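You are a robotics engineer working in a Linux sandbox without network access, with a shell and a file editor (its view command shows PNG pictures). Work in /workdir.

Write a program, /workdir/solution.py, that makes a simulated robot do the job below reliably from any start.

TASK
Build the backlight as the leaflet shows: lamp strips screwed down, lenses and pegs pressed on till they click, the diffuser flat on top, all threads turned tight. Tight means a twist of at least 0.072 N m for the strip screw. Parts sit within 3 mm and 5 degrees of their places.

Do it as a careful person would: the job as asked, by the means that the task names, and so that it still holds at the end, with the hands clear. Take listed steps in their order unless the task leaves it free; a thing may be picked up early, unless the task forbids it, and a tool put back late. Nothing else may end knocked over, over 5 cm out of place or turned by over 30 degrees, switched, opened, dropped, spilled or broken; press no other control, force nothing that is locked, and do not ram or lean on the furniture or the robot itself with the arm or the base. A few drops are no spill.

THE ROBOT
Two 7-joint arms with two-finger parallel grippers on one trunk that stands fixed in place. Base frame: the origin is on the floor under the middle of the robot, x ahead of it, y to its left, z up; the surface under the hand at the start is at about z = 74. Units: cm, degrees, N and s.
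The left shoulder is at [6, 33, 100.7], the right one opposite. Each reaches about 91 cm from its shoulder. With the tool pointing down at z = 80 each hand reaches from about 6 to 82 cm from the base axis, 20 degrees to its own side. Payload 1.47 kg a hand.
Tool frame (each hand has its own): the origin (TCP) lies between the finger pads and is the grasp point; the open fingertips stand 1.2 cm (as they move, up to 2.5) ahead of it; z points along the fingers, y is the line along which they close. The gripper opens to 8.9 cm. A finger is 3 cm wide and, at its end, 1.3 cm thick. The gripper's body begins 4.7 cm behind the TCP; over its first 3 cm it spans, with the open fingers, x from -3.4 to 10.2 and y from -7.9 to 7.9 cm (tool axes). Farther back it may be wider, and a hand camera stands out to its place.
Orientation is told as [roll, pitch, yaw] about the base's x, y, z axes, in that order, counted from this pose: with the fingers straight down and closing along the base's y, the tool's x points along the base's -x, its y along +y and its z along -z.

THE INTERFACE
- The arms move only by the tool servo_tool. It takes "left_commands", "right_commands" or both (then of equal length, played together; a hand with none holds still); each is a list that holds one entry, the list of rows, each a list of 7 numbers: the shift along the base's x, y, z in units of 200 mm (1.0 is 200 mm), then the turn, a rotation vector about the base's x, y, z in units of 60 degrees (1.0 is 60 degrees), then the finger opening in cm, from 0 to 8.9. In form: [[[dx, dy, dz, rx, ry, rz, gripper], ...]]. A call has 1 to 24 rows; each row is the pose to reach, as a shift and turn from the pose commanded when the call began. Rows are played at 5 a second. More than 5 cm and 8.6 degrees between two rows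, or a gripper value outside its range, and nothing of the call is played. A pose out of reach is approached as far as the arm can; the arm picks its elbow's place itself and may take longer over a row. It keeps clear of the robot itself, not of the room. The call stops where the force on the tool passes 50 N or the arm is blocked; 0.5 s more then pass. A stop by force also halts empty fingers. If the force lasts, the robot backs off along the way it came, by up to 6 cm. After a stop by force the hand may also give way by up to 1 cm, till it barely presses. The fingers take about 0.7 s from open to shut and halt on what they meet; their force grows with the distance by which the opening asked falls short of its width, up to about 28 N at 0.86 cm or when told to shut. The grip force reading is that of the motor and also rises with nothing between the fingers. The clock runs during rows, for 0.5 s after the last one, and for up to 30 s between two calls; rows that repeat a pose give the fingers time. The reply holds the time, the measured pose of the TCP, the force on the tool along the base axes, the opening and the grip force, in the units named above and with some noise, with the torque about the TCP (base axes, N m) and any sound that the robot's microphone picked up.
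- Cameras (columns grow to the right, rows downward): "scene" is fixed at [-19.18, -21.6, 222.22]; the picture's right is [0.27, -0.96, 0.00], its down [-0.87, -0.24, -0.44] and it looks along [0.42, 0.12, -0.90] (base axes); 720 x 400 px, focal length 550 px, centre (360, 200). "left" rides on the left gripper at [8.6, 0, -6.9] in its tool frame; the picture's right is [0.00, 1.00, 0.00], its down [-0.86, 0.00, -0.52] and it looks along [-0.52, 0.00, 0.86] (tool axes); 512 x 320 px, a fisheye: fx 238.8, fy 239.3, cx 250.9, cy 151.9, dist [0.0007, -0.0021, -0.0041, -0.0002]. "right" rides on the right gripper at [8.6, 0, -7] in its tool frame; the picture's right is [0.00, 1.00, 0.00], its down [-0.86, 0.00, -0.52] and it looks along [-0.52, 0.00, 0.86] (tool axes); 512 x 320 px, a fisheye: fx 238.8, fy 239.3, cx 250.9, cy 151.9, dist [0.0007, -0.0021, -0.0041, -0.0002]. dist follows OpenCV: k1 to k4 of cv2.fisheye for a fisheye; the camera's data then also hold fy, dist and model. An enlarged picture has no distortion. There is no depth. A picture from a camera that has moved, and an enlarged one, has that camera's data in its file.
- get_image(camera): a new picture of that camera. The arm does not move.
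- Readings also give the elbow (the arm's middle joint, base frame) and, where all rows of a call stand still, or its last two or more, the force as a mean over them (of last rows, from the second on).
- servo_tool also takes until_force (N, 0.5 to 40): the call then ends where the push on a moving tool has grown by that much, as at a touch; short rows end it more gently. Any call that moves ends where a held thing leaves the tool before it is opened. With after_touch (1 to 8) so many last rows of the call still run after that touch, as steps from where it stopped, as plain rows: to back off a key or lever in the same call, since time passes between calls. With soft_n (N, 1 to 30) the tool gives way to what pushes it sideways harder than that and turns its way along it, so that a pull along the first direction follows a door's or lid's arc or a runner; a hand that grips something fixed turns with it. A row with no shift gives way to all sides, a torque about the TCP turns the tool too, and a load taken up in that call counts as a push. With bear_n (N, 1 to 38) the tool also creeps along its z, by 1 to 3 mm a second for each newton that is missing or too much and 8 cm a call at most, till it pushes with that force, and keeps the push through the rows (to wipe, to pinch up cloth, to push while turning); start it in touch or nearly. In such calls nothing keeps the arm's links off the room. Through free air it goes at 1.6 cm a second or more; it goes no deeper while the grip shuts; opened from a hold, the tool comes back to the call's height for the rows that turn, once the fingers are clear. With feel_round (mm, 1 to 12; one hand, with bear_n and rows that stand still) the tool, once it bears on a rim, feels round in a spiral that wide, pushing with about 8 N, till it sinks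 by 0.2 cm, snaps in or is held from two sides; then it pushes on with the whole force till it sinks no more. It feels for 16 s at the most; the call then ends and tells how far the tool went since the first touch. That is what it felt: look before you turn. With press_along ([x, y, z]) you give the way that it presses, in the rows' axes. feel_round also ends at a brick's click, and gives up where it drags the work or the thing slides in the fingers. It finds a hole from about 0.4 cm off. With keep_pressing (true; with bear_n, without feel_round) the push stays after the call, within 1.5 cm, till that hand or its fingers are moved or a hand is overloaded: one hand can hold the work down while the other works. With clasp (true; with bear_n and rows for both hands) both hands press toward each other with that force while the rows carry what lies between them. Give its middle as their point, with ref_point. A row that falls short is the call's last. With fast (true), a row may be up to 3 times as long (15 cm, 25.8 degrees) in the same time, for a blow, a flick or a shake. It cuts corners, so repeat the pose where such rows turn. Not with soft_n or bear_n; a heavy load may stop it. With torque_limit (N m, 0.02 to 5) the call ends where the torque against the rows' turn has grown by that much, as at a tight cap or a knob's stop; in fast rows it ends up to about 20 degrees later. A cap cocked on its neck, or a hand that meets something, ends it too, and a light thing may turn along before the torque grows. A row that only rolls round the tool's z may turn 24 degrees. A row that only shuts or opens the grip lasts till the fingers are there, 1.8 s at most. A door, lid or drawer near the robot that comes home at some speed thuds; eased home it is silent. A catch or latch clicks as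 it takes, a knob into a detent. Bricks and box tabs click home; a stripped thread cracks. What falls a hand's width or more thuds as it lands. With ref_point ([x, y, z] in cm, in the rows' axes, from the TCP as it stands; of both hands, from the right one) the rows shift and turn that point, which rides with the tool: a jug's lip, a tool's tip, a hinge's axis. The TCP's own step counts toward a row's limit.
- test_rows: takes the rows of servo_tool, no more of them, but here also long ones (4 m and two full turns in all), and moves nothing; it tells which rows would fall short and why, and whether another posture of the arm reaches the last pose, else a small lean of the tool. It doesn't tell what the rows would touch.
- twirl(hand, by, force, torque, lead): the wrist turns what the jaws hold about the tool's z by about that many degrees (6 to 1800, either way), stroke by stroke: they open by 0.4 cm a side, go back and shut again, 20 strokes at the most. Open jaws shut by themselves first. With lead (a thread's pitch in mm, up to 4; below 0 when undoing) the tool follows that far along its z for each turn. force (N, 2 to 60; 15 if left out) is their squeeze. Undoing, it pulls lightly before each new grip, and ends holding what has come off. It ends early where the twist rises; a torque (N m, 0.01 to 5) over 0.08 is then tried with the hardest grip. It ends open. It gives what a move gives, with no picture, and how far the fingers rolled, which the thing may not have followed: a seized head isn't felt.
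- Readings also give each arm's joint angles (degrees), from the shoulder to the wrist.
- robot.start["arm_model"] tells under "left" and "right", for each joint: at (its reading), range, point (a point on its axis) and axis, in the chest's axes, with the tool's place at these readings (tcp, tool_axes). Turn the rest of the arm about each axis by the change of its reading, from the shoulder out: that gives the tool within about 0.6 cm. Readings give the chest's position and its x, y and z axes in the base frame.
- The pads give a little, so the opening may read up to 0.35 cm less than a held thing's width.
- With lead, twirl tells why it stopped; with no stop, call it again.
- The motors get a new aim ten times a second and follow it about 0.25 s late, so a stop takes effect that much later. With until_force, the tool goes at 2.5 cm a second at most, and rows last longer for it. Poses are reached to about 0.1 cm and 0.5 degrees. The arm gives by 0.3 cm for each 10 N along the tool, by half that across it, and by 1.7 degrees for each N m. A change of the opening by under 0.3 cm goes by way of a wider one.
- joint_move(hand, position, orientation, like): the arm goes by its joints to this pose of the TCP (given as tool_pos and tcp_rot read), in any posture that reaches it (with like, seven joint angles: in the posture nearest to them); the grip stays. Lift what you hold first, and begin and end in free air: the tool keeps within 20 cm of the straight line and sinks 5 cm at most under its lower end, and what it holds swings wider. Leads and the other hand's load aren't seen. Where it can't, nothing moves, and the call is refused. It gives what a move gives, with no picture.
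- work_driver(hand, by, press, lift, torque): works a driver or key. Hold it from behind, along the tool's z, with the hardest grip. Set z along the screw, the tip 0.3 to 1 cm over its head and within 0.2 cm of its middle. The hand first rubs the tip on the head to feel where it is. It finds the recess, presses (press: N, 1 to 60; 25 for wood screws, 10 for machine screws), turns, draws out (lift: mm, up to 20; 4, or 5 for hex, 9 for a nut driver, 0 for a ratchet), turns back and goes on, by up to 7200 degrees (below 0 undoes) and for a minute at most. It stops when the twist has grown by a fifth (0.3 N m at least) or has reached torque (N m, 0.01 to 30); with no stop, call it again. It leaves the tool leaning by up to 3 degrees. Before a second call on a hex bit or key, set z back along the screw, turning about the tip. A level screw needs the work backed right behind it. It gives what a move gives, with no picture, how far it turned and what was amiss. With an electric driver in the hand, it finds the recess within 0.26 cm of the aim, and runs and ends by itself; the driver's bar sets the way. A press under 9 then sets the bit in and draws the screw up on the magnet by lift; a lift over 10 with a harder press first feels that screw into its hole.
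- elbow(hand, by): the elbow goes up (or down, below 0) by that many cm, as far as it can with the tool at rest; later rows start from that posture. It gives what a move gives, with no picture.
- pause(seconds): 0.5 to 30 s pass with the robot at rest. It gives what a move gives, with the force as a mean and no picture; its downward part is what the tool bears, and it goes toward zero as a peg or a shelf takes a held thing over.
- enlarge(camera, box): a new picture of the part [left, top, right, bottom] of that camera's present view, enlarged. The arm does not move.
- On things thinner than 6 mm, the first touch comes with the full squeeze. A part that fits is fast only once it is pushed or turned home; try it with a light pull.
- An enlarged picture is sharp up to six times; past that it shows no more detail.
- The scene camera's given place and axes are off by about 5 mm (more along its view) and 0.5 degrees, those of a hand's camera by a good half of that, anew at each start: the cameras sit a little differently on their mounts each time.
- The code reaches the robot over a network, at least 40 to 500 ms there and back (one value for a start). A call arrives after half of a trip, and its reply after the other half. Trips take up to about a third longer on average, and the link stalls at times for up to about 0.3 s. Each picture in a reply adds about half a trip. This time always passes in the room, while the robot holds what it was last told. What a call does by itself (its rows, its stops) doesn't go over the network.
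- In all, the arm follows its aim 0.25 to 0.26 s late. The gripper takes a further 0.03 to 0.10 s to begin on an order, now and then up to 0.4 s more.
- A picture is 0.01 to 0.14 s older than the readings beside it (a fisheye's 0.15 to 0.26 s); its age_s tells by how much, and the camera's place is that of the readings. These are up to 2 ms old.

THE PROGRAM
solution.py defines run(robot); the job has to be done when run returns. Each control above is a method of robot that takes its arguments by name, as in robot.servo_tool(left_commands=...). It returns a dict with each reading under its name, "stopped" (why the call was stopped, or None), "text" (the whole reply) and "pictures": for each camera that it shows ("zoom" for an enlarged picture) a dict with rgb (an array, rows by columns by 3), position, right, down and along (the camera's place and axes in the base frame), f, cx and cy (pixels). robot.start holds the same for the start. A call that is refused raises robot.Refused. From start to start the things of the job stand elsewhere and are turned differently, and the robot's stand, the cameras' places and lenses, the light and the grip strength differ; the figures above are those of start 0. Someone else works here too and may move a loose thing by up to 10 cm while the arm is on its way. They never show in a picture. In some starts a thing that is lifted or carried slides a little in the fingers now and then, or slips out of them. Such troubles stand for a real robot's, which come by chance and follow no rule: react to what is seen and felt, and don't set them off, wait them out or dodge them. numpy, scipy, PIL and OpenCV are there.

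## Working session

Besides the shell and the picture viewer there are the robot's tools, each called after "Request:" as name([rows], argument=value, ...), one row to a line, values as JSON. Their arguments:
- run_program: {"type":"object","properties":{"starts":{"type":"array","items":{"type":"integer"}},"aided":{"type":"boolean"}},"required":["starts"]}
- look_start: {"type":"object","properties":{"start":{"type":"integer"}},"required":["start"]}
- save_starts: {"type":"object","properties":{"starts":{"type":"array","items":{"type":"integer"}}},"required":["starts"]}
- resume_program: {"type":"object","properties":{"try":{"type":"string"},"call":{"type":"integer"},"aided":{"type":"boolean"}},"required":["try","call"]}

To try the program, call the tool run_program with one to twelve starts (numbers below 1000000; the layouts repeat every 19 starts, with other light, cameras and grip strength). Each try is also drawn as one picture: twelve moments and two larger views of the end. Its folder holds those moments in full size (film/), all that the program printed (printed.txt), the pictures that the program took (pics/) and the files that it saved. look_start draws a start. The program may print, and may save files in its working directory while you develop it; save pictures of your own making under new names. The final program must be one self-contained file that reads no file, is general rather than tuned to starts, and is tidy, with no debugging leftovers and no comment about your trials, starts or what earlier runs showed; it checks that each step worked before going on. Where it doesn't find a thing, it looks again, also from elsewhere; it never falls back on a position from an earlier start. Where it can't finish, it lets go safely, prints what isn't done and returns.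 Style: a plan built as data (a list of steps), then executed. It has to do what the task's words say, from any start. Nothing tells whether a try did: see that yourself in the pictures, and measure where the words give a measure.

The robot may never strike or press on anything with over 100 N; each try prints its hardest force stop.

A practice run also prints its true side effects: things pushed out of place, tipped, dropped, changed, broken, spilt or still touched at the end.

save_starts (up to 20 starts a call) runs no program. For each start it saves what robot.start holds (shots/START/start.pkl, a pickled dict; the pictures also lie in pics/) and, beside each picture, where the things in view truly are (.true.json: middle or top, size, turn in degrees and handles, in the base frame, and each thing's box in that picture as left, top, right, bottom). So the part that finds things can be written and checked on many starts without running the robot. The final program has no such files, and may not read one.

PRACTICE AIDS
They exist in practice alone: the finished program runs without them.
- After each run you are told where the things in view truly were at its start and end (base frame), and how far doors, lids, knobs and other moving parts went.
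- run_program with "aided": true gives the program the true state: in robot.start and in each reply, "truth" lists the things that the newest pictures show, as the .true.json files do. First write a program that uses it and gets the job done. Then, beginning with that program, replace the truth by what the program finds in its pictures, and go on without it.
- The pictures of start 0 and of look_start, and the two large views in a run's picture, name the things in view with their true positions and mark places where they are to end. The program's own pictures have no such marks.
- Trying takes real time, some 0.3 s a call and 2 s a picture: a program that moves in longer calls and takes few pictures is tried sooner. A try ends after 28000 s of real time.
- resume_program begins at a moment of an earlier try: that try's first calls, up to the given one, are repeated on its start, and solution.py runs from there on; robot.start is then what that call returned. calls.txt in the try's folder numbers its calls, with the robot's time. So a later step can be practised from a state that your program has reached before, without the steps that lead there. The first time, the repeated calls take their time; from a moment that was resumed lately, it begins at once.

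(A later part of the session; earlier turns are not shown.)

Request:
run_program(starts=[133,134,135,136,137,139,140,142,144,146,147,151])

```text
start 133: the program ran to its end; ended at 1640 s after 826 calls; force stops 0; side effects: none; picture: runs/047_start133/film.png
truly, at the start (base frame, cm): backlight pan middle [37.3, -11.0, 76.0], turned -90.0 degrees; diffuser plate middle [38.9, -43.9, 77.1], turned 172.0 degrees; lamp strip middle [39.8, 30.7, 76.1], turned 0.0 degrees; lamp strip middle [39.8, 27.3, 76.1], turned 0.0 degrees; strip screw middle [28.8, 34.3, 74.5], turned -133.0 degrees; strip screw middle [26.6, 12.7, 74.9], turned 28.0 degrees; lamp lens middle [49.5, 34.4, 74.4], turned 59.0 degrees; lamp lens middle [23.0, -7.0, 74.4], turned -157.0 degrees; lamp lens middle [43.4, 34.0, 74.4], turned -55.0 degrees; lamp lens middle [45.9, 9.3, 74.4], turned -82.0 degrees; lamp lens middle [31.5, 23.8, 74.8], turned 164.0 degrees; lamp lens middle [22.7, 0.4, 74.4], turned 117.0 degrees; lamp lens middle [22.4, 18.4, 74.4], turned -49.0 degrees; lamp lens middle [54.0, -2.3, 74.4], turned 121.0 degrees; support peg middle [58.5, 6.6, 75.4], turned -50.0 degrees; support peg middle [56.8, 29.6, 75.4], turned 64.0 degrees
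truly, at the end (base frame, cm): backlight pan middle [37.3, -11.2, 76.0], turned -91.0 degrees; diffuser plate middle [37.3, -11.2, 77.3], turned -91.0 degrees; lamp strip middle [41.8, -11.3, 75.4], turned -91.0 degrees; lamp strip middle [32.9, -11.1, 75.4], turned -91.0 degrees; lamp lens middle [42.1, -1.3, 75.6], turned -123.0 degrees; lamp lens middle [32.6, -21.1, 75.6], turned -79.0 degrees; lamp lens middle [33.1, -1.1, 75.6], turned -57.0 degrees; lamp lens middle [41.7, -14.9, 75.6], turned -50.0 degrees; lamp lens middle [41.9, -7.7, 75.6], turned -167.0 degrees; lamp lens middle [32.8, -14.7, 75.6], turned 175.0 degrees; lamp lens middle [32.9, -7.5, 75.6], turned -141.0 degrees; lamp lens middle [41.6, -21.3, 75.6], turned 120.0 degrees; support peg middle [37.0, -23.7, 75.7], turned -111.0 degrees; yellow screen cloth middle [35.1, -69.9, 75.9]; diffuser rest middle [38.9, -43.9, 75.5], turned -98.0 degrees; swab tube middle [61.3, -55.5, 78.7], turned -90.0 degrees

start 134: the program ran to its end; ended at 1486 s after 788 calls; force stops 0; side effects: none; picture: runs/047_start134/film.png
truly, at the start (base frame, cm): backlight pan middle [39.3, -5.4, 76.0], turned -92.0 degrees; diffuser plate middle [42.7, -38.1, 77.1], turned -177.0 degrees; lamp strip middle [44.8, 35.7, 76.1], turned 0.0 degrees; lamp strip middle [44.8, 32.3, 76.1], turned 0.0 degrees; strip screw middle [56.2, 0.3, 74.5], turned -38.0 degrees; lamp lens middle [42.9, 28.9, 74.8], turned 131.0 degrees; lamp lens middle [57.9, 6.5, 74.4], turned 131.0 degrees; lamp lens middle [50.9, 41.0, 74.4], turned -19.0 degrees; lamp lens middle [56.9, 11.2, 74.4], turned -135.0 degrees; lamp lens middle [61.8, 30.5, 74.4], turned -32.0 degrees; lamp lens middle [27.5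, 34.0, 74.4], turned -130.0 degrees; lamp lens middle [62.8, 26.0, 74.4], turned -67.0 degrees; lamp lens middle [57.8, 39.6, 74.4], turned 11.0 degrees; support peg middle [46.3, 41.0, 75.4], turned -58.0 degrees; support peg middle [32.0, 39.7, 75.4], turned 138.0 degrees; support peg middle [42.4, 24.2, 75.8], turned 96.0 degrees
truly, at the end (base frame, cm): backlight pan middle [39.5, -5.4, 76.0], turned -93.0 degrees; diffuser plate middle [39.5, -5.3, 77.3], turned -93.0 degrees; lamp strip middle [44.0, -5.6, 75.4], turned -93.0 degrees; lamp strip middle [35.0, -5.1, 75.4], turned -93.0 degrees; strip screw middle [35.1, -5.2, 74.9], turned -80.0 degrees; lamp lens middle [43.8, -9.2, 75.6], turned 139.0 degrees; lamp lens middle [34.5, -15.1, 75.6], turned 128.0 degrees; lamp lens middle [44.5, 4.4, 75.6], turned 178.0 degrees; lamp lens middle [43.5, -15.6, 75.6], turned -128.0 degrees; lamp lens middle [35.2, -1.6, 75.6], turned -125.0 degrees; lamp lens middle [44.2, -2.0, 75.6], turned 137.0 degrees; lamp lens middle [34.8, -8.7, 75.6], turned -160.0 degrees; lamp lens middle [35.5, 4.8, 75.6], turned 8.0 degrees; support peg middle [40.2, 7.1, 75.7], turned -60.0 degrees; support peg middle [39.8, -0.9, 75.7], turned 134.0 degrees; support peg middle [38.9, -17.9, 75.7], turned 104.0 degrees

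start 135: the program ran to its end; ended at 1779 s after 948 calls; force stops 0; side effects: none; picture: runs/047_start135/film.png
truly, at the start (base frame, cm): backlight pan middle [39.0, -15.4, 76.0], turned -95.0 degrees; diffuser plate middle [40.8, -48.0, 77.1], turned -180.0 degrees; lamp strip middle [39.8, 25.7, 76.1], turned 0.0 degrees; lamp strip middle [39.8, 22.3, 76.1], turned 0.0 degrees; strip screw middle [37.6, 12.1, 74.9], turned -92.0 degrees; lamp lens middle [34.6, 29.5, 74.4], turned 29.0 degrees; lamp lens middle [21.9, 2.2, 74.4], turned 93.0 degrees; lamp lens middle [56.7, 10.0, 74.4], turned 69.0 degrees; lamp lens middle [54.8, -6.3, 74.4], turned 103.0 degrees; lamp lens middle [23.2, -1.8, 74.4], turned -164.0 degrees; lamp lens middle [47.5, 31.0, 74.4], turned -47.0 degrees; lamp lens middle [48.0, 19.9, 74.8], turned -157.0 degrees; lamp lens middle [55.4, -19.2, 74.4], turned 132.0 degrees; support peg middle [57.5, 23.9, 75.4], turned -76.0 degrees; support peg middle [22.2, 21.9, 75.4], turned -60.0 degrees; support peg middle [57.8, 1.3, 75.4], turned -151.0 degrees
truly, at the end (base frame, cm): backlight pan middle [39.1, -15.5, 76.0], turned -96.0 degrees; diffuser plate middle [39.2, -15.4, 77.3], turned -96.0 degrees; lamp strip middle [43.6, -16.0, 75.4], turned -96.0 degrees; lamp strip middle [34.6, -15.0, 75.4], turned -96.0 degrees; strip screw middle [43.6, -16.0, 74.9], turned 50.0 degrees; lamp lens middle [35.7, -5.0, 75.6], turned 23.0 degrees; lamp lens middle [43.2, -19.5, 75.6], turned 167.0 degrees; lamp lens middle [35.0, -11.4, 75.6], turned -28.0 degrees; lamp lens middle [42.5, -25.9, 75.6], turned 158.0 degrees; lamp lens middle [34.2, -18.6, 75.6], turned -110.0 degrees; lamp lens middle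 [44.7, -6.0, 75.6], turned 146.0 degrees; lamp lens middle [44.0, -12.4, 75.6], turned -162.0 degrees; lamp lens middle [33.5, -24.9, 75.6], turned 66.0 degrees; support peg middle [40.5, -3.1, 75.7], turned 179.0 degrees; support peg middle [39.6, -11.0, 75.7], turned 24.0 degrees; support peg middle [37.8, -27.9, 75.7], turned -68.0 degrees

start 136: the program ran to its end; ended at 1568 s after 885 calls; force stops 0; side effects: none; picture: runs/047_start136/film.png
truly, at the start (base frame, cm): backlight pan middle [42.4, -9.8, 76.0], turned -89.0 degrees; diffuser plate middle [45.8, -43.0, 77.1], turned -180.0 degrees; lamp strip middle [44.8, 30.7, 76.1], turned 0.0 degrees; lamp strip middle [44.8, 27.3, 76.1], turned 0.0 degrees; strip screw middle [44.0, 19.2, 74.9], turned 173.0 degrees; lamp lens middle [47.8, 33.9, 74.4], turned -156.0 degrees; lamp lens middle [27.8, 31.7, 74.4], turned -126.0 degrees; lamp lens middle [27.7, 13.8, 74.4], turned 124.0 degrees; lamp lens middle [32.3, 22.3, 74.8], turned 16.0 degrees; lamp lens middle [27.6, -8.5, 74.4], turned -159.0 degrees; lamp lens middle [40.7, 24.8, 74.8], turned -90.0 degrees; lamp lens middle [62.1, 18.6, 74.4], turned 152.0 degrees; lamp lens middle [31.4, 12.3, 74.8], turned 172.0 degrees; support peg middle [65.9, 22.1, 75.0], turned 143.0 degrees; support peg middle [59.7, 13.0, 75.8], turned -18.0 degrees; support peg middle [60.0, -6.7, 75.4], turned 149.0 degrees
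truly, at the end (base frame, cm): backlight pan middle [42.3, -9.4, 76.0], turned -90.0 degrees; diffuser plate middle [42.4, -9.3, 77.3], turned -90.0 degrees; lamp strip middle [46.8, -9.5, 75.4], turned -90.0 degrees; lamp strip middle [37.8, -9.4, 75.4], turned -90.0 degrees; lamp lens middle [46.8, 0.5, 75.6], turned 23.0 degrees; lamp lens middle [37.9, 0.6, 75.6], turned 145.0 degrees; lamp lens middle [37.8, -13.0, 75.6], turned -147.0 degrees; lamp lens middle [37.8, -5.8, 75.6], turned 76.0 degrees; lamp lens middle [37.8, -19.4, 75.6], turned -159.0 degrees; lamp lens middle [46.8, -5.9, 75.6], turned 50.0 degrees; lamp lens middle [46.8, -13.1, 75.6], turned 62.0 degrees; lamp lens middle [46.7, -19.5, 75.6], turned 171.0 degrees; support peg middle [42.3, -21.9, 75.7], turned 25.0 degrees; support peg middle [42.3, -4.9, 75.7], turned -149.0 degrees; support peg middle [42.3, -13.9, 75.8], turned -151.0 degrees; support peg middle [42.3, 3.1, 75.7], turned 150.0 degrees

start 137: the program ran to its end; ended at 1842 s after 1034 calls; force stops 1, the hardest at 50 N; side effects: none; picture: runs/047_start137/film.png
truly, at the start (base frame, cm): backlight pan middle [42.3, -6.0, 76.0], turned -90.0 degrees; diffuser plate middle [45.0, -39.0, 77.1], turned -180.0 degrees; lamp strip middle [44.8, 35.7, 76.1], turned 0.0 degrees; lamp strip middle [44.8, 32.3, 76.1], turned 0.0 degrees; lamp lens middle [57.6, 30.3, 74.8], turned 156.0 degrees; lamp lens middle [27.9, 3.4, 74.4], turned 29.0 degrees; lamp lens middle [43.6, 23.0, 74.8], turned 2.0 degrees; lamp lens middle [35.8, 27.7, 74.8], turned 19.0 degrees; lamp lens middle [59.5, 5.4, 74.4], turned -29.0 degrees; lamp lens middle [43.8, 27.1, 74.8], turned 162.0 degrees; lamp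 lens middle [40.3, 23.5, 74.8], turned 90.0 degrees; lamp lens middle [41.2, 40.8, 74.4], turned -108.0 degrees; support peg middle [60.0, 15.4, 76.2], turned -9.0 degrees; support peg middle [62.8, 29.3, 75.4], turned 51.0 degrees; support peg middle [30.4, 16.8, 75.8], turned 127.0 degrees; support peg middle [56.9, 9.4, 75.4], turned 90.0 degrees
truly, at the end (base frame, cm): backlight pan middle [42.7, -6.1, 76.0], turned -92.0 degrees; diffuser plate middle [42.7, -6.0, 77.3], turned -92.0 degrees; lamp strip middle [47.1, -6.2, 75.4], turned -92.0 degrees; lamp strip middle [38.2, -5.9, 75.4], turned -92.0 degrees; lamp lens middle [38.5, 4.1, 75.6], turned 155.0 degrees; lamp lens middle [37.9, -15.9, 75.6], turned 78.0 degrees; lamp lens middle [38.0, -9.5, 75.6], turned 10.0 degrees; lamp lens middle [47.2, -2.6, 75.6], turned 57.0 degrees; lamp lens middle [46.8, -16.2, 75.6], turned -11.0 degrees; lamp lens middle [38.3, -2.3, 75.6], turned 167.0 degrees; lamp lens middle [47.0, -9.8, 75.6], turned 168.0 degrees; lamp lens middle [47.4, 3.8, 75.6], turned 51.0 degrees; support peg middle [42.5, -10.6, 75.7], turned -134.0 degrees; support peg middle [43.0, 6.4, 75.7], turned -27.0 degrees; support peg middle [42.8, -1.6, 75.7], turned 176.0 degrees; support peg middle [42.3, -18.6, 75.7], turned -1.0 degrees
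lay a lamp strip on its pins: the left hand lost what it held
lay a lamp strip on its pins: the left hand lost what it held
turn a screw tight: the right hand lost what it held
turn a screw tight: it was moved while the hand came

start 139: the program ran to its end; ended at 1487 s after 839 calls; force stops 0; side effects: none; picture: runs/047_start139/film.png
truly, at the start (base frame, cm): backlight pan middle [47.3, -16.0, 76.0], turned -90.0 degrees; diffuser plate middle [47.5, -48.5, 77.1], turned 174.0 degrees; lamp strip middle [49.8, 25.7, 76.1], turned 0.0 degrees; lamp strip middle [49.8, 22.3, 76.1], turned 0.0 degrees; lamp lens middle [68.5, 9.5, 74.4], turned 134.0 degrees; lamp lens middle [49.5, 13.6, 74.8], turned -73.0 degrees; lamp lens middle [61.9, 1.7, 74.4], turned -124.0 degrees; lamp lens middle [66.2, -6.9, 74.4], turned 35.0 degrees; lamp lens middle [42.0, 13.9, 74.8], turned 67.0 degrees; lamp lens middle [40.0, 29.6, 74.4], turned -72.0 degrees; lamp lens middle [32.9, 1.0, 74.4], turned 17.0 degrees; lamp lens middle [35.1, 18.9, 74.8], turned 91.0 degrees; support peg middle [32.2, -3.5, 75.4], turned -112.0 degrees; support peg middle [65.6, -14.1, 75.4], turned 124.0 degrees; support peg middle [66.5, 15.2, 75.4], turned 124.0 degrees; support peg middle [65.7, -27.7, 75.4], turned 0.0 degrees
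truly, at the end (base frame, cm): backlight pan middle [47.3, -16.3, 76.0], turned -91.0 degrees; diffuser plate middle [47.3, -16.2, 77.3], turned -91.0 degrees; lamp strip middle [51.8, -16.4, 75.4], turned -91.0 degrees; lamp strip middle [42.8, -16.2, 75.4], turned -91.0 degrees; lamp lens middle [51.7, -20.0, 75.6], turned 42.0 degrees; lamp lens middle [42.9, -12.6, 75.6], turned -153.0 degrees; lamp lens middle [42.7, -19.8, 75.6], turned 154.0 degrees; lamp lens middle [42.5, -26.2, 75.6], turned -46.0 degrees; lamp lens middle [51.9, -12.8, 75.6], turned 76.0 degrees; lamp lens middle [52.1, -6.4, 75.6], turned 106.0 degrees; lamp lens middle [51.6, -26.4, 75.6], turned -165.0 degrees; lamp lens middle [43.0, -6.2, 75.6], turned 0.0 degrees; support peg middle [47.4, -11.8, 75.7], turned -104.0 degrees; support peg middle [47.2, -20.8, 75.7], turned 64.0 degrees; support peg middle [47.0, -28.8, 75.7], turned -62.0 degrees; diffuser rest middle [47.5, -48.5, 75.5], turned -96.0 degrees

start 140: the program ran to its end; ended at 1632 s after 896 calls; force stops 0; side effects: none; picture: runs/047_start140/film.png
truly, at the start (base frame, cm): backlight pan middle [42.1, -14.8, 76.0], turned -90.0 degrees; diffuser plate middle [42.3, -48.8, 77.1], turned 169.0 degrees; lamp strip middle [44.8, 25.7, 76.1], turned 0.0 degrees; lamp strip middle [44.8, 22.3, 76.1], turned 0.0 degrees; lamp lens middle [27.1, 24.0, 74.4], turned -79.0 degrees; lamp lens middle [60.1, -1.7, 74.4], turned -90.0 degrees; lamp lens middle [27.3, 8.0, 74.4], turned 72.0 degrees; lamp lens middle [51.2, 30.7, 74.4], turned 159.0 degrees; lamp lens middle [31.1, 10.4, 74.8], turned -92.0 degrees; lamp lens middle [33.5, 29.5, 74.4], turned 32.0 degrees; lamp lens middle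 [60.6, -21.7, 74.4], turned -64.0 degrees; lamp lens middle [60.9, -7.8, 74.4], turned 42.0 degrees; support peg middle [32.3, 16.6, 75.8], turned 71.0 degrees; support peg middle [27.2, -10.1, 75.4], turned -7.0 degrees; support peg middle [39.6, 17.8, 75.8], turned -112.0 degrees; support peg middle [27.1, -5.4, 75.4], turned 157.0 degrees
truly, at the end (base frame, cm): backlight pan middle [42.9, -14.2, 76.0], turned -93.0 degrees; diffuser plate middle [42.8, -14.1, 77.3], turned -93.0 degrees; lamp strip middle [47.3, -14.4, 75.4], turned -93.0 degrees; lamp strip middle [38.3, -13.9, 75.4], turned -93.0 degrees; lamp lens middle [47.5, -10.8, 75.7], turned -170.0 degrees; lamp lens middle [38.2, -17.5, 75.6], turned -62.0 degrees; lamp lens middle [47.1, -18.0, 75.6], turned -74.0 degrees; lamp lens middle [47.9, -4.4, 75.6], turned -13.0 degrees; lamp lens middle [38.5, -10.3, 75.6], turned -6.0 degrees; lamp lens middle [38.9, -3.9, 75.6], turned 29.0 degrees; lamp lens middle [37.8, -23.9, 75.6], turned -137.0 degrees; lamp lens middle [46.8, -24.4, 75.6], turned -31.0 degrees; support peg middle [43.1, -9.7, 75.7], turned 63.0 degrees; support peg middle [42.2, -26.7, 75.7], turned -90.0 degrees; support peg middle [43.5, -1.7, 75.7], turned 83.0 degrees; support peg middle [42.6, -18.7, 75.7], turned 85.0 degrees
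press a lens on: it did not click

start 142: the program ran to its end; ended at 1337 s after 801 calls; force stops 0; side effects: none; picture: runs/047_start142/film.png
truly, at the start (base frame, cm): backlight pan middle [46.4, -15.3, 76.0], turned -90.0 degrees; diffuser plate middle [46.9, -48.9, 77.1], turned 177.0 degrees; lamp strip middle [49.8, 25.7, 76.1], turned 0.0 degrees; lamp strip middle [49.8, 22.3, 76.1], turned 0.0 degrees; lamp lens middle [37.1, 11.0, 74.8], turned 107.0 degrees; lamp lens middle [62.7, -14.7, 74.4], turned -155.0 degrees; lamp lens middle [48.9, 19.9, 74.8], turned 110.0 degrees; lamp lens middle [39.9, 30.1, 74.4], turned 3.0 degrees; lamp lens middle [32.4, 0.0, 74.4], turned -23.0 degrees; lamp lens middle [32.2, 13.0, 74.4], turned -35.0 degrees; lamp lens middle [37.4, 20.1, 74.8], turned -18.0 degrees; lamp lens middle [50.1, 29.6, 74.4], turned 140.0 degrees; support peg middle [63.0, 6.9, 75.8], turned -18.0 degrees; support peg middle [58.4, 29.5, 75.4], turned 34.0 degrees; support peg middle [65.7, 5.7, 76.2], turned 89.0 degrees; support peg middle [61.1, -8.6, 75.4], turned 102.0 degrees
truly, at the end (base frame, cm): backlight pan middle [46.6, -15.8, 76.0], turned -90.0 degrees; diffuser plate middle [46.6, -15.7, 77.3], turned -90.0 degrees; lamp strip middle [51.1, -15.8, 75.4], turned -90.0 degrees; lamp strip middle [42.1, -15.7, 75.4], turned -90.0 degrees; lamp lens middle [42.1, -19.3, 75.6], turned 34.0 degrees; lamp lens middle [42.0, -25.7, 75.6], turned -146.0 degrees; lamp lens middle [42.1, -12.1, 75.6], turned 109.0 degrees; lamp lens middle [51.2, -5.8, 75.6], turned -177.0 degrees; lamp lens middle [51.0, -25.8, 75.6], turned -93.0 degrees; lamp lens middle [51.1, -19.4, 75.6], turned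 55.0 degrees; lamp lens middle [51.1, -12.2, 75.6], turned 41.0 degrees; lamp lens middle [42.2, -5.7, 75.6], turned 139.0 degrees; support peg middle [46.5, -28.3, 75.7], turned -139.0 degrees; diffuser rest middle [46.9, -48.9, 75.5], turned -93.0 degrees; yellow screen cloth middle [45.1, -74.9, 75.9]

start 144: the program ran to its end; ended at 1504 s after 820 calls; force stops 0; side effects: none; picture: runs/047_start144/film.png
truly, at the start (base frame, cm): backlight pan middle [42.3, -26.0, 76.0], turned -90.0 degrees; diffuser plate middle [43.9, -58.7, 77.1], turned -175.0 degrees; lamp strip middle [44.8, 15.7, 76.1], turned 0.0 degrees; lamp strip middle [44.8, 12.3, 76.1], turned 0.0 degrees; strip screw middle [29.0, 0.2, 75.3], turned 65.0 degrees; lamp lens middle [58.9, -9.3, 74.4], turned 130.0 degrees; lamp lens middle [35.6, 20.1, 74.4], turned -150.0 degrees; lamp lens middle [62.5, 12.3, 74.4], turned 0.0 degrees; lamp lens middle [49.6, 20.4, 74.4], turned -8.0 degrees; lamp lens middle [62.0, -5.0, 74.4], turned -39.0 degrees; lamp lens middle [28.1, -13.3, 74.4], turned 103.0 degrees; lamp lens middle [31.8, 6.1, 74.8], turned -123.0 degrees; lamp lens middle [46.0, 3.5, 74.8], turned -50.0 degrees; support peg middle [28.1, -18.4, 75.4], turned 25.0 degrees; support peg middle [57.8, -1.0, 75.8], turned -50.0 degrees; support peg middle [56.4, 19.5, 75.4], turned 127.0 degrees
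truly, at the end (base frame, cm): backlight pan middle [42.4, -25.8, 76.0], turned -92.0 degrees; diffuser plate middle [42.4, -25.7, 77.3], turned -92.0 degrees; lamp strip middle [46.9, -26.0, 75.4], turned -92.0 degrees; lamp strip middle [37.9, -25.7, 75.4], turned -92.0 degrees; strip screw middle [37.9, -25.7, 74.9], turned -129.0 degrees; lamp lens middle [46.5, -36.0, 75.6], turned -42.0 degrees; lamp lens middle [38.2, -15.7, 75.6], turned -152.0 degrees; lamp lens middle [47.0, -22.4, 75.6], turned -92.0 degrees; lamp lens middle [47.2, -16.0, 75.6], turned -180.0 degrees; lamp lens middle [37.8, -29.3, 75.6], turned 49.0 degrees; lamp lens middle [37.5, -35.7, 75.6], turned -148.0 degrees; lamp lens middle [38.0, -22.1, 75.6], turned -51.0 degrees; lamp lens middle [46.7, -29.6, 75.6], turned 37.0 degrees; support peg middle [42.0, -38.3, 75.8], turned 144.0 degrees; support peg middle [42.2, -30.3, 75.7], turned 48.0 degrees; support peg middle [42.8, -13.3, 75.7], turned -54.0 degrees

start 146: the program ran to its end; ended at 1445 s after 912 calls; force stops 0; side effects: none; picture: runs/047_start146/film.png
truly, at the start (base frame, cm): backlight pan middle [42.3, -21.0, 76.0], turned -90.0 degrees; diffuser plate middle [44.3, -52.9, 77.1], turned 177.0 degrees; lamp strip middle [44.8, 20.7, 76.1], turned 0.0 degrees; lamp strip middle [44.8, 17.3, 76.1], turned 0.0 degrees; strip screw middle [38.0, 26.3, 74.5], turned 100.0 degrees; lamp lens middle [32.5, 7.8, 74.8], turned -40.0 degrees; lamp lens middle [31.3, 2.3, 74.8], turned 123.0 degrees; lamp lens middle [49.7, 25.7, 74.4], turned -73.0 degrees; lamp lens middle [43.8, 8.4, 74.8], turned -105.0 degrees; lamp lens middle [27.4, -0.6, 74.4], turned -168.0 degrees; lamp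 lens middle [30.7, 13.1, 74.8], turned -154.0 degrees; lamp lens middle [63.6, -4.8, 74.4], turned 158.0 degrees; lamp lens middle [59.8, -21.4, 74.4], turned 103.0 degrees; support peg middle [27.0, 3.9, 75.4], turned 88.0 degrees; support peg middle [43.3, 24.6, 75.4], turned 24.0 degrees; support peg middle [27.3, -17.9, 75.4], turned -24.0 degrees
truly, at the end (base frame, cm): backlight pan middle [42.7, -21.7, 76.0], turned -92.0 degrees; diffuser plate middle [42.7, -21.6, 77.3], turned -92.0 degrees; lamp strip middle [47.2, -21.8, 75.4], turned -92.0 degrees; lamp strip middle [38.2, -21.5, 75.4], turned -92.0 degrees; strip screw middle [47.2, -21.8, 74.9], turned -53.0 degrees; lamp lens middle [38.3, -17.9, 75.6], turned 8.0 degrees; lamp lens middle [47.0, -25.4, 75.6], turned 122.0 degrees; lamp lens middle [47.5, -11.8, 75.6], turned 115.0 degrees; lamp lens middle [47.3, -18.2, 75.6], turned -103.0 degrees; lamp lens middle [38.0, -25.1, 75.6], turned 70.0 degrees; lamp lens middle [38.5, -11.5, 75.6], turned -66.0 degrees; lamp lens middle [46.8, -31.8, 75.6], turned -114.0 degrees; lamp lens middle [37.8, -31.5, 75.6], turned 41.0 degrees; support peg middle [42.8, -17.2, 75.7], turned 175.0 degrees; support peg middle [43.1, -9.2, 75.7], turned -157.0 degrees; support peg middle [42.3, -34.2, 75.7], turned -86.0 degrees

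start 147: the program ran to its end; ended at 1859 s after 948 calls; force stops 0; side effects: none; picture: runs/047_start147/film.png
truly, at the start (base frame, cm): backlight pan middle [40.2, -22.0, 76.0], turned -86.0 degrees; diffuser plate middle [45.8, -53.0, 77.1], turned -180.0 degrees; lamp strip middle [44.8, 20.7, 76.1], turned 0.0 degrees; lamp strip middle [44.8, 17.3, 76.1], turned 0.0 degrees; lamp lens middle [45.6, 25.3, 74.4], turned -122.0 degrees; lamp lens middle [37.3, 24.6, 74.4], turned -166.0 degrees; lamp lens middle [44.9, 14.3, 74.8], turned -25.0 degrees; lamp lens middle [56.5, -3.5, 74.4], turned 122.0 degrees; lamp lens middle [32.9, 13.7, 74.8], turned -133.0 degrees; lamp lens middle [58.8, 23.7, 74.4], turned -101.0 degrees; lamp lens middle [46.3, 8.4, 74.8], turned 8.0 degrees; lamp lens middle [32.3, 1.4, 74.8], turned -101.0 degrees; support peg middle [62.4, 13.2, 74.6], turned 89.0 degrees; support peg middle [55.9, -23.9, 75.4], turned 0.0 degrees; support peg middle [59.8, -19.3, 75.4], turned 170.0 degrees; support peg middle [40.6, 11.9, 75.8], turned -25.0 degrees
truly, at the end (base frame, cm): backlight pan middle [40.2, -21.6, 76.0], turned -87.0 degrees; diffuser plate middle [40.1, -21.5, 77.3], turned -87.0 degrees; lamp strip middle [44.7, -21.3, 75.4], turned -87.0 degrees; lamp strip middle [35.7, -21.8, 75.4], turned -87.0 degrees; lamp lens middle [44.1, -11.3, 75.6], turned 61.0 degrees; lamp lens middle [35.1, -11.9, 75.6], turned -164.0 degrees; lamp lens middle [35.5, -18.2, 75.6], turned -95.0 degrees; lamp lens middle [36.3, -31.8, 75.6], turned 65.0 degrees; lamp lens middle [44.9, -24.9, 75.6], turned -120.0 degrees; lamp lens middle [44.5, -17.7, 75.6], turned -98.0 degrees; lamp lens middle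 [35.9, -25.4, 75.6], turned -78.0 degrees; lamp lens middle [45.3, -31.3, 75.6], turned 72.0 degrees; support peg middle [41.0, -34.1, 75.8], turned -20.0 degrees; support peg middle [40.5, -26.1, 75.7], turned -5.0 degrees; support peg middle [40.0, -17.1, 75.7], turned 123.0 degrees; support peg middle [39.5, -9.1, 75.7], turned 89.0 degrees

start 151: the program ran to its end; ended at 1961 s after 1090 calls; force stops 0; side effects: none; picture: runs/047_start151/film.png
truly, at the start (base frame, cm): backlight pan middle [42.3, -6.0, 76.0], turned -90.0 degrees; diffuser plate middle [44.1, -38.9, 77.1], turned 174.0 degrees; lamp strip middle [44.8, 35.7, 76.1], turned 0.0 degrees; lamp strip middle [44.8, 32.3, 76.1], turned 0.0 degrees; lamp lens middle [59.0, 8.9, 74.4], turned -143.0 degrees; lamp lens middle [27.7, 20.7, 74.4], turned 173.0 degrees; lamp lens middle [56.9, 3.5, 74.4], turned -151.0 degrees; lamp lens middle [31.1, 22.4, 74.8], turned -89.0 degrees; lamp lens middle [28.2, 8.1, 74.4], turned -73.0 degrees; lamp lens middle [33.7, 39.5, 74.4], turned 142.0 degrees; lamp lens middle [60.2, 13.1, 74.4], turned -8.0 degrees; lamp lens middle [28.4, 1.8, 74.4], turned -84.0 degrees; support peg middle [62.0, 22.8, 75.4], turned -149.0 degrees; support peg middle [58.3, -4.3, 75.4], turned 9.0 degrees; support peg middle [63.2, 16.3, 75.4], turned 96.0 degrees; support peg middle [62.3, 34.6, 75.4], turned -171.0 degrees
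truly, at the end (base frame, cm): backlight pan middle [41.6, -5.9, 76.0], turned -91.0 degrees; diffuser plate middle [41.5, -5.8, 77.3], turned -90.0 degrees; lamp strip middle [46.1, -6.0, 75.4], turned -91.0 degrees; lamp strip middle [37.1, -5.9, 75.4], turned -91.0 degrees; lamp lens middle [46.1, -9.6, 75.6], turned -153.0 degrees; lamp lens middle [46.1, -2.4, 75.6], turned 82.0 degrees; lamp lens middle [46.0, -16.0, 75.6], turned -151.0 degrees; lamp lens middle [37.2, 4.1, 75.6], turned -9.0 degrees; lamp lens middle [37.1, -9.5, 75.6], turned 16.0 degrees; lamp lens middle [46.2, 4.0, 75.6], turned -37.0 degrees; lamp lens middle [37.1, -2.3, 75.6], turned 172.0 degrees; lamp lens middle [37.0, -15.9, 75.6], turned 6.0 degrees; support peg middle [41.5, -18.4, 75.7], turned -11.0 degrees; yellow screen cloth middle [40.1, -64.9, 75.9]; diffuser rest middle [44.1, -38.9, 75.5], turned -96.0 degrees; lamp parts tray middle [44.8, 26.7, 74.8], turned -90.0 degrees
turn a screw tight: the right hand lost what it held
```

```bash
cd /workdir; ls; cat build.sh; grep -n -i "force\|stop" runs/047_start137/out.txt | head -40
```

```text
__pycache__
ba0.py
build.sh
dv.py
ed.py
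kin.py
last.sh
lg.sh
lib0.py
meas.py
mont.py
off.py
pics
resume.sh
runs
shots
show.py
solution.py
src
start0
tmp
tmp.png
tmp2.png
v.png
vlib.py
#!/bin/bash
# build.sh dev [extra.py ...] | build.sh final
cd /workdir/src/final
if [ "$1" = final ]; then cat [a-g]_*.py | grep -v '#D$' | sed 's/  #F$//' > /workdir/solution.py
else shift; cat [a-g]_*.py z_dev.py | grep -v '#F$' > /workdir/solution.py; for f in "$@"; do cat /workdir/$f >> /workdir/solution.py; done; fi
cd /workdir && python3 -m py_compile solution.py; wc -l solution.py
5:   > l {'until_force': 3} [42.14, -6.16, 77.33, 0.1, -0.1, -47.0] F [-0.3, -0.3, 0.1] w 0.0 STOP
19:   > l {'until_force': 4} [44.84, 35.73, 79.38, -0.0, 0.3, -0.3] F [0.0, 0.0, -0.3] w 2.77 
21:   > l {'until_force': 3} [44.62, 35.79, 77.99, 0.0, 0.0, 0.0] F [-0.5, -0.3, -1.3] w 2.77 
24:   > l {'until_force': 4.5} [44.9, 35.68, 81.03, 0.5, 0.2, -0.2] F [-0.3, -0.6, 0.0] w 1.79 
25:   > l {} [46.12, 5.23, 82.05, 0.0, -0.1, -65.4] F [-1.9, -1.8, -0.6] w 0.47 STOP stopped in row 13 (left hand): the held thing left the tool; the commanded pose is now the measured one
27:   > l {'until_force': 5} [46.19, 5.57, 85.09, 0.1, -0.1, -64.9] F [0.1, 0.0, -0.7] w 0.47 
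38:   > l {'until_force': 4} [47.66, 7.08, 81.02, 0.2, -0.5, 119.0] F [-0.3, -0.1, -0.3] w 2.79 
40:   > l {'until_force': 3} [47.62, 7.27, 79.58, -0.2, -0.3, 118.9] F [-0.4, 0.2, 0.0] w 2.79 
43:   > l {'until_force': 4.5} [47.63, 7.22, 82.39, -0.2, -0.3, 118.9] F [0.2, 0.6, -0.2] w 1.79 
48:   > l {'until_force': 3} [46.79, -7.56, 77.82, -0.1, -0.1, 89.8] F [0.4, -0.1, 0.3] w 1.79 STOP
52:   > l {'bear_n': 2} [46.74, -7.9, 77.58, 0.0, 0.0, 89.5] F [0.8, -0.5, 2.1] w 0.61 STOP stops so far: 1, the hardest at 50 N stopped in row 9 (left hand): the force on the tool passed its limit at 50 N (the readings are from after the stop); the commanded pose is now the measured one
54:   > l {'until_force': 5} [46.6, -7.96, 80.59, -0.0, -0.1, 89.5] F [-0.8, -0.8, 0.2] w 0.61  stops so far: 1, the hardest at 50 N
69:   > l {'until_force': 4} [46.59, -18.97, 79.12, 0.0, -0.1, 89.4] F [-0.2, 0.1, -0.1] w 2.75  stops so far: 1, the hardest at 50 N
71:   > l {'until_force': 3} [46.46, -18.96, 77.78, 0.1, -0.1, 89.5] F [-0.5, -0.5, 0.2] w 2.75  stops so far: 1, the hardest at 50 N
74:   > l {'until_force': 4.5} [46.57, -19.11, 80.72, -0.2, -0.4, 89.4] F [-0.1, 0.0, -0.6] w 1.4  stops so far: 1, the hardest at 50 N
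75:   > l {'until_force': 3} [29.52, 1.97, 80.0, -0.4, 0.2, -0.4] F [0.0, -0.3, -0.1] w 1.4  stops so far: 1, the hardest at 50 N
83:   > l {'until_force': 4} [42.14, 2.01, 80.94, 0.4, 0.1, -180.9] F [-0.1, -0.4, 0.0] w 2.73  stops so far: 1, the hardest at 50 N
85:   > l {'until_force': 3} [42.05, 1.79, 79.4, 0.0, 0.7, -181.0] F [0.0, 0.5, 0.4] w 2.73  stops so far: 1, the hardest at 50 N
88:   > l {'until_force': 4.5} [42.28, 1.88, 82.39, -0.1, 0.2, -180.9] F [-0.1, 0.4, -1.3] w 1.79  stops so far: 1, the hardest at 50 N
93:   > l {'until_force': 3} [46.71, -6.25, 77.45, 0.2, 0.2, -90.6] F [0.3, 0.4, 0.1] w 1.79 STOP stops so far: 1, the hardest at 50 N
110:   > l {'until_force': 4} [44.97, 31.87, 79.36, 0.1, -0.1, -0.3] F [0.6, 1.0, -0.2] w 2.75  stops so far: 1, the hardest at 50 N
112:   > l {'until_force': 3} [44.88, 32.11, 77.99, -0.2, 0.1, 0.0] F [0.0, 0.0, -0.2] w 2.75  stops so far: 1, the hardest at 50 N
115:   > l {'until_force': 4.5} [44.89, 32.06, 80.91, -0.2, 0.1, 0.0] F [-0.3, -0.3, 0.0] w 1.78  stops so far: 1, the hardest at 50 N
120:   > l {'until_force': 3} [37.74, -6.29, 77.4, -0.2, 0.1, -90.6] F [-1.7, -0.3, 0.1] w 1.78 STOP stops so far: 1, the hardest at 50 N
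156:   > l {'until_force': 4} [64.5, 24.63, 79.42, -0.2, 0.3, -89.8] F [-0.2, 0.2, 0.2] w 1.63  stops so far: 1, the hardest at 50 N
158:   > l {'until_force': 3} [64.67, 24.69, 77.87, -0.1, -0.4, -90.0] F [-1.0, -1.4, -0.6] w 1.63  stops so far: 1, the hardest at 50 N
161:   > l {'until_force': 4.5} [64.6, 24.54, 80.84, 0.0, 0.1, -90.0] F [0.1, 0.3, -0.3] w 0.9  stops so far: 1, the hardest at 50 N
165:   > l {'until_force': 3} [46.72, -6.38, 78.61, 0.0, 0.2, 91.0] F [0.4, -0.3, -0.7] w 0.9  stops so far: 1, the hardest at 50 N
167:   > l {'until_force': 3} [46.69, -6.31, 77.94, 0.0, 0.2, 90.9] F [0.1, -0.2, 1.0] w 0.9 STOP stops so far: 1, the hardest at 50 N
169:   > l {'bear_n': 4} [46.63, -6.24, 77.92, 0.0, -0.1, -42.0] F [-3.3, 2.6, 4.1] w 0.9  stops so far: 1, the hardest at 50 N
170:   > l {'bear_n': 4} [46.76, -6.3, 77.84, 0.2, 0.0, -189.4] F [-2.6, 1.5, 3.7] w 0.9  stops so far: 1, the hardest at 50 N
180:   > l {'until_force': 4} [59.12, 12.31, 78.64, 0.0, -0.2, -99.8] F [0.5, 0.3, -0.2] w 1.74  stops so far: 1, the hardest at 50 N
182:   > l {'until_force': 3} [59.27, 12.24, 77.02, 0.1, 0.3, -100.3] F [-0.1, 0.3, 0.7] w 1.74  stops so far: 1, the hardest at 50 N
185:   > l {'until_force': 4.5} [59.1, 12.15, 80.2, -0.3, 0.0, -100.0] F [-0.4, -0.2, 0.4] w 0.9  stops so far: 1, the hardest at 50 N
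189:   > l {'until_force': 3} [37.75, -6.05, 78.42, -0.1, 0.0, 84.1] F [0.3, 0.8, 0.2] w 0.9  stops so far: 1, the hardest at 50 N
191:   > l {'until_force': 3} [37.94, -6.09, 78.21, -0.1, 0.0, 84.1] F [0.1, 0.5, 0.7] w 0.9 STOP stops so far: 1, the hardest at 50 N
193:   > l {'bear_n': 4} [37.89, -6.19, 77.94, 0.1, 0.1, -49.3] F [-2.5, 2.7, 2.7] w 0.9  stops so far: 1, the hardest at 50 N
194:   > l {'bear_n': 4} [38.01, -6.39, 77.88, 0.1, -0.2, -196.3] F [0.0, 0.6, 5.6] w 0.9  stops so far: 1, the hardest at 50 N
201:   > l {'until_force': 4} [47.12, -6.2, 79.21, -0.1, -0.1, 101.3] F [0.8, 0.2, 0.5] w 1.74  stops so far: 1, the hardest at 50 N
203:   > l {'until_force': 3} [46.98, -6.36, 77.94, 0.2, 0.3, 100.8] F [0.3, -0.8, 0.0] w 1.74  stops so far: 1, the hardest at 50 N
```

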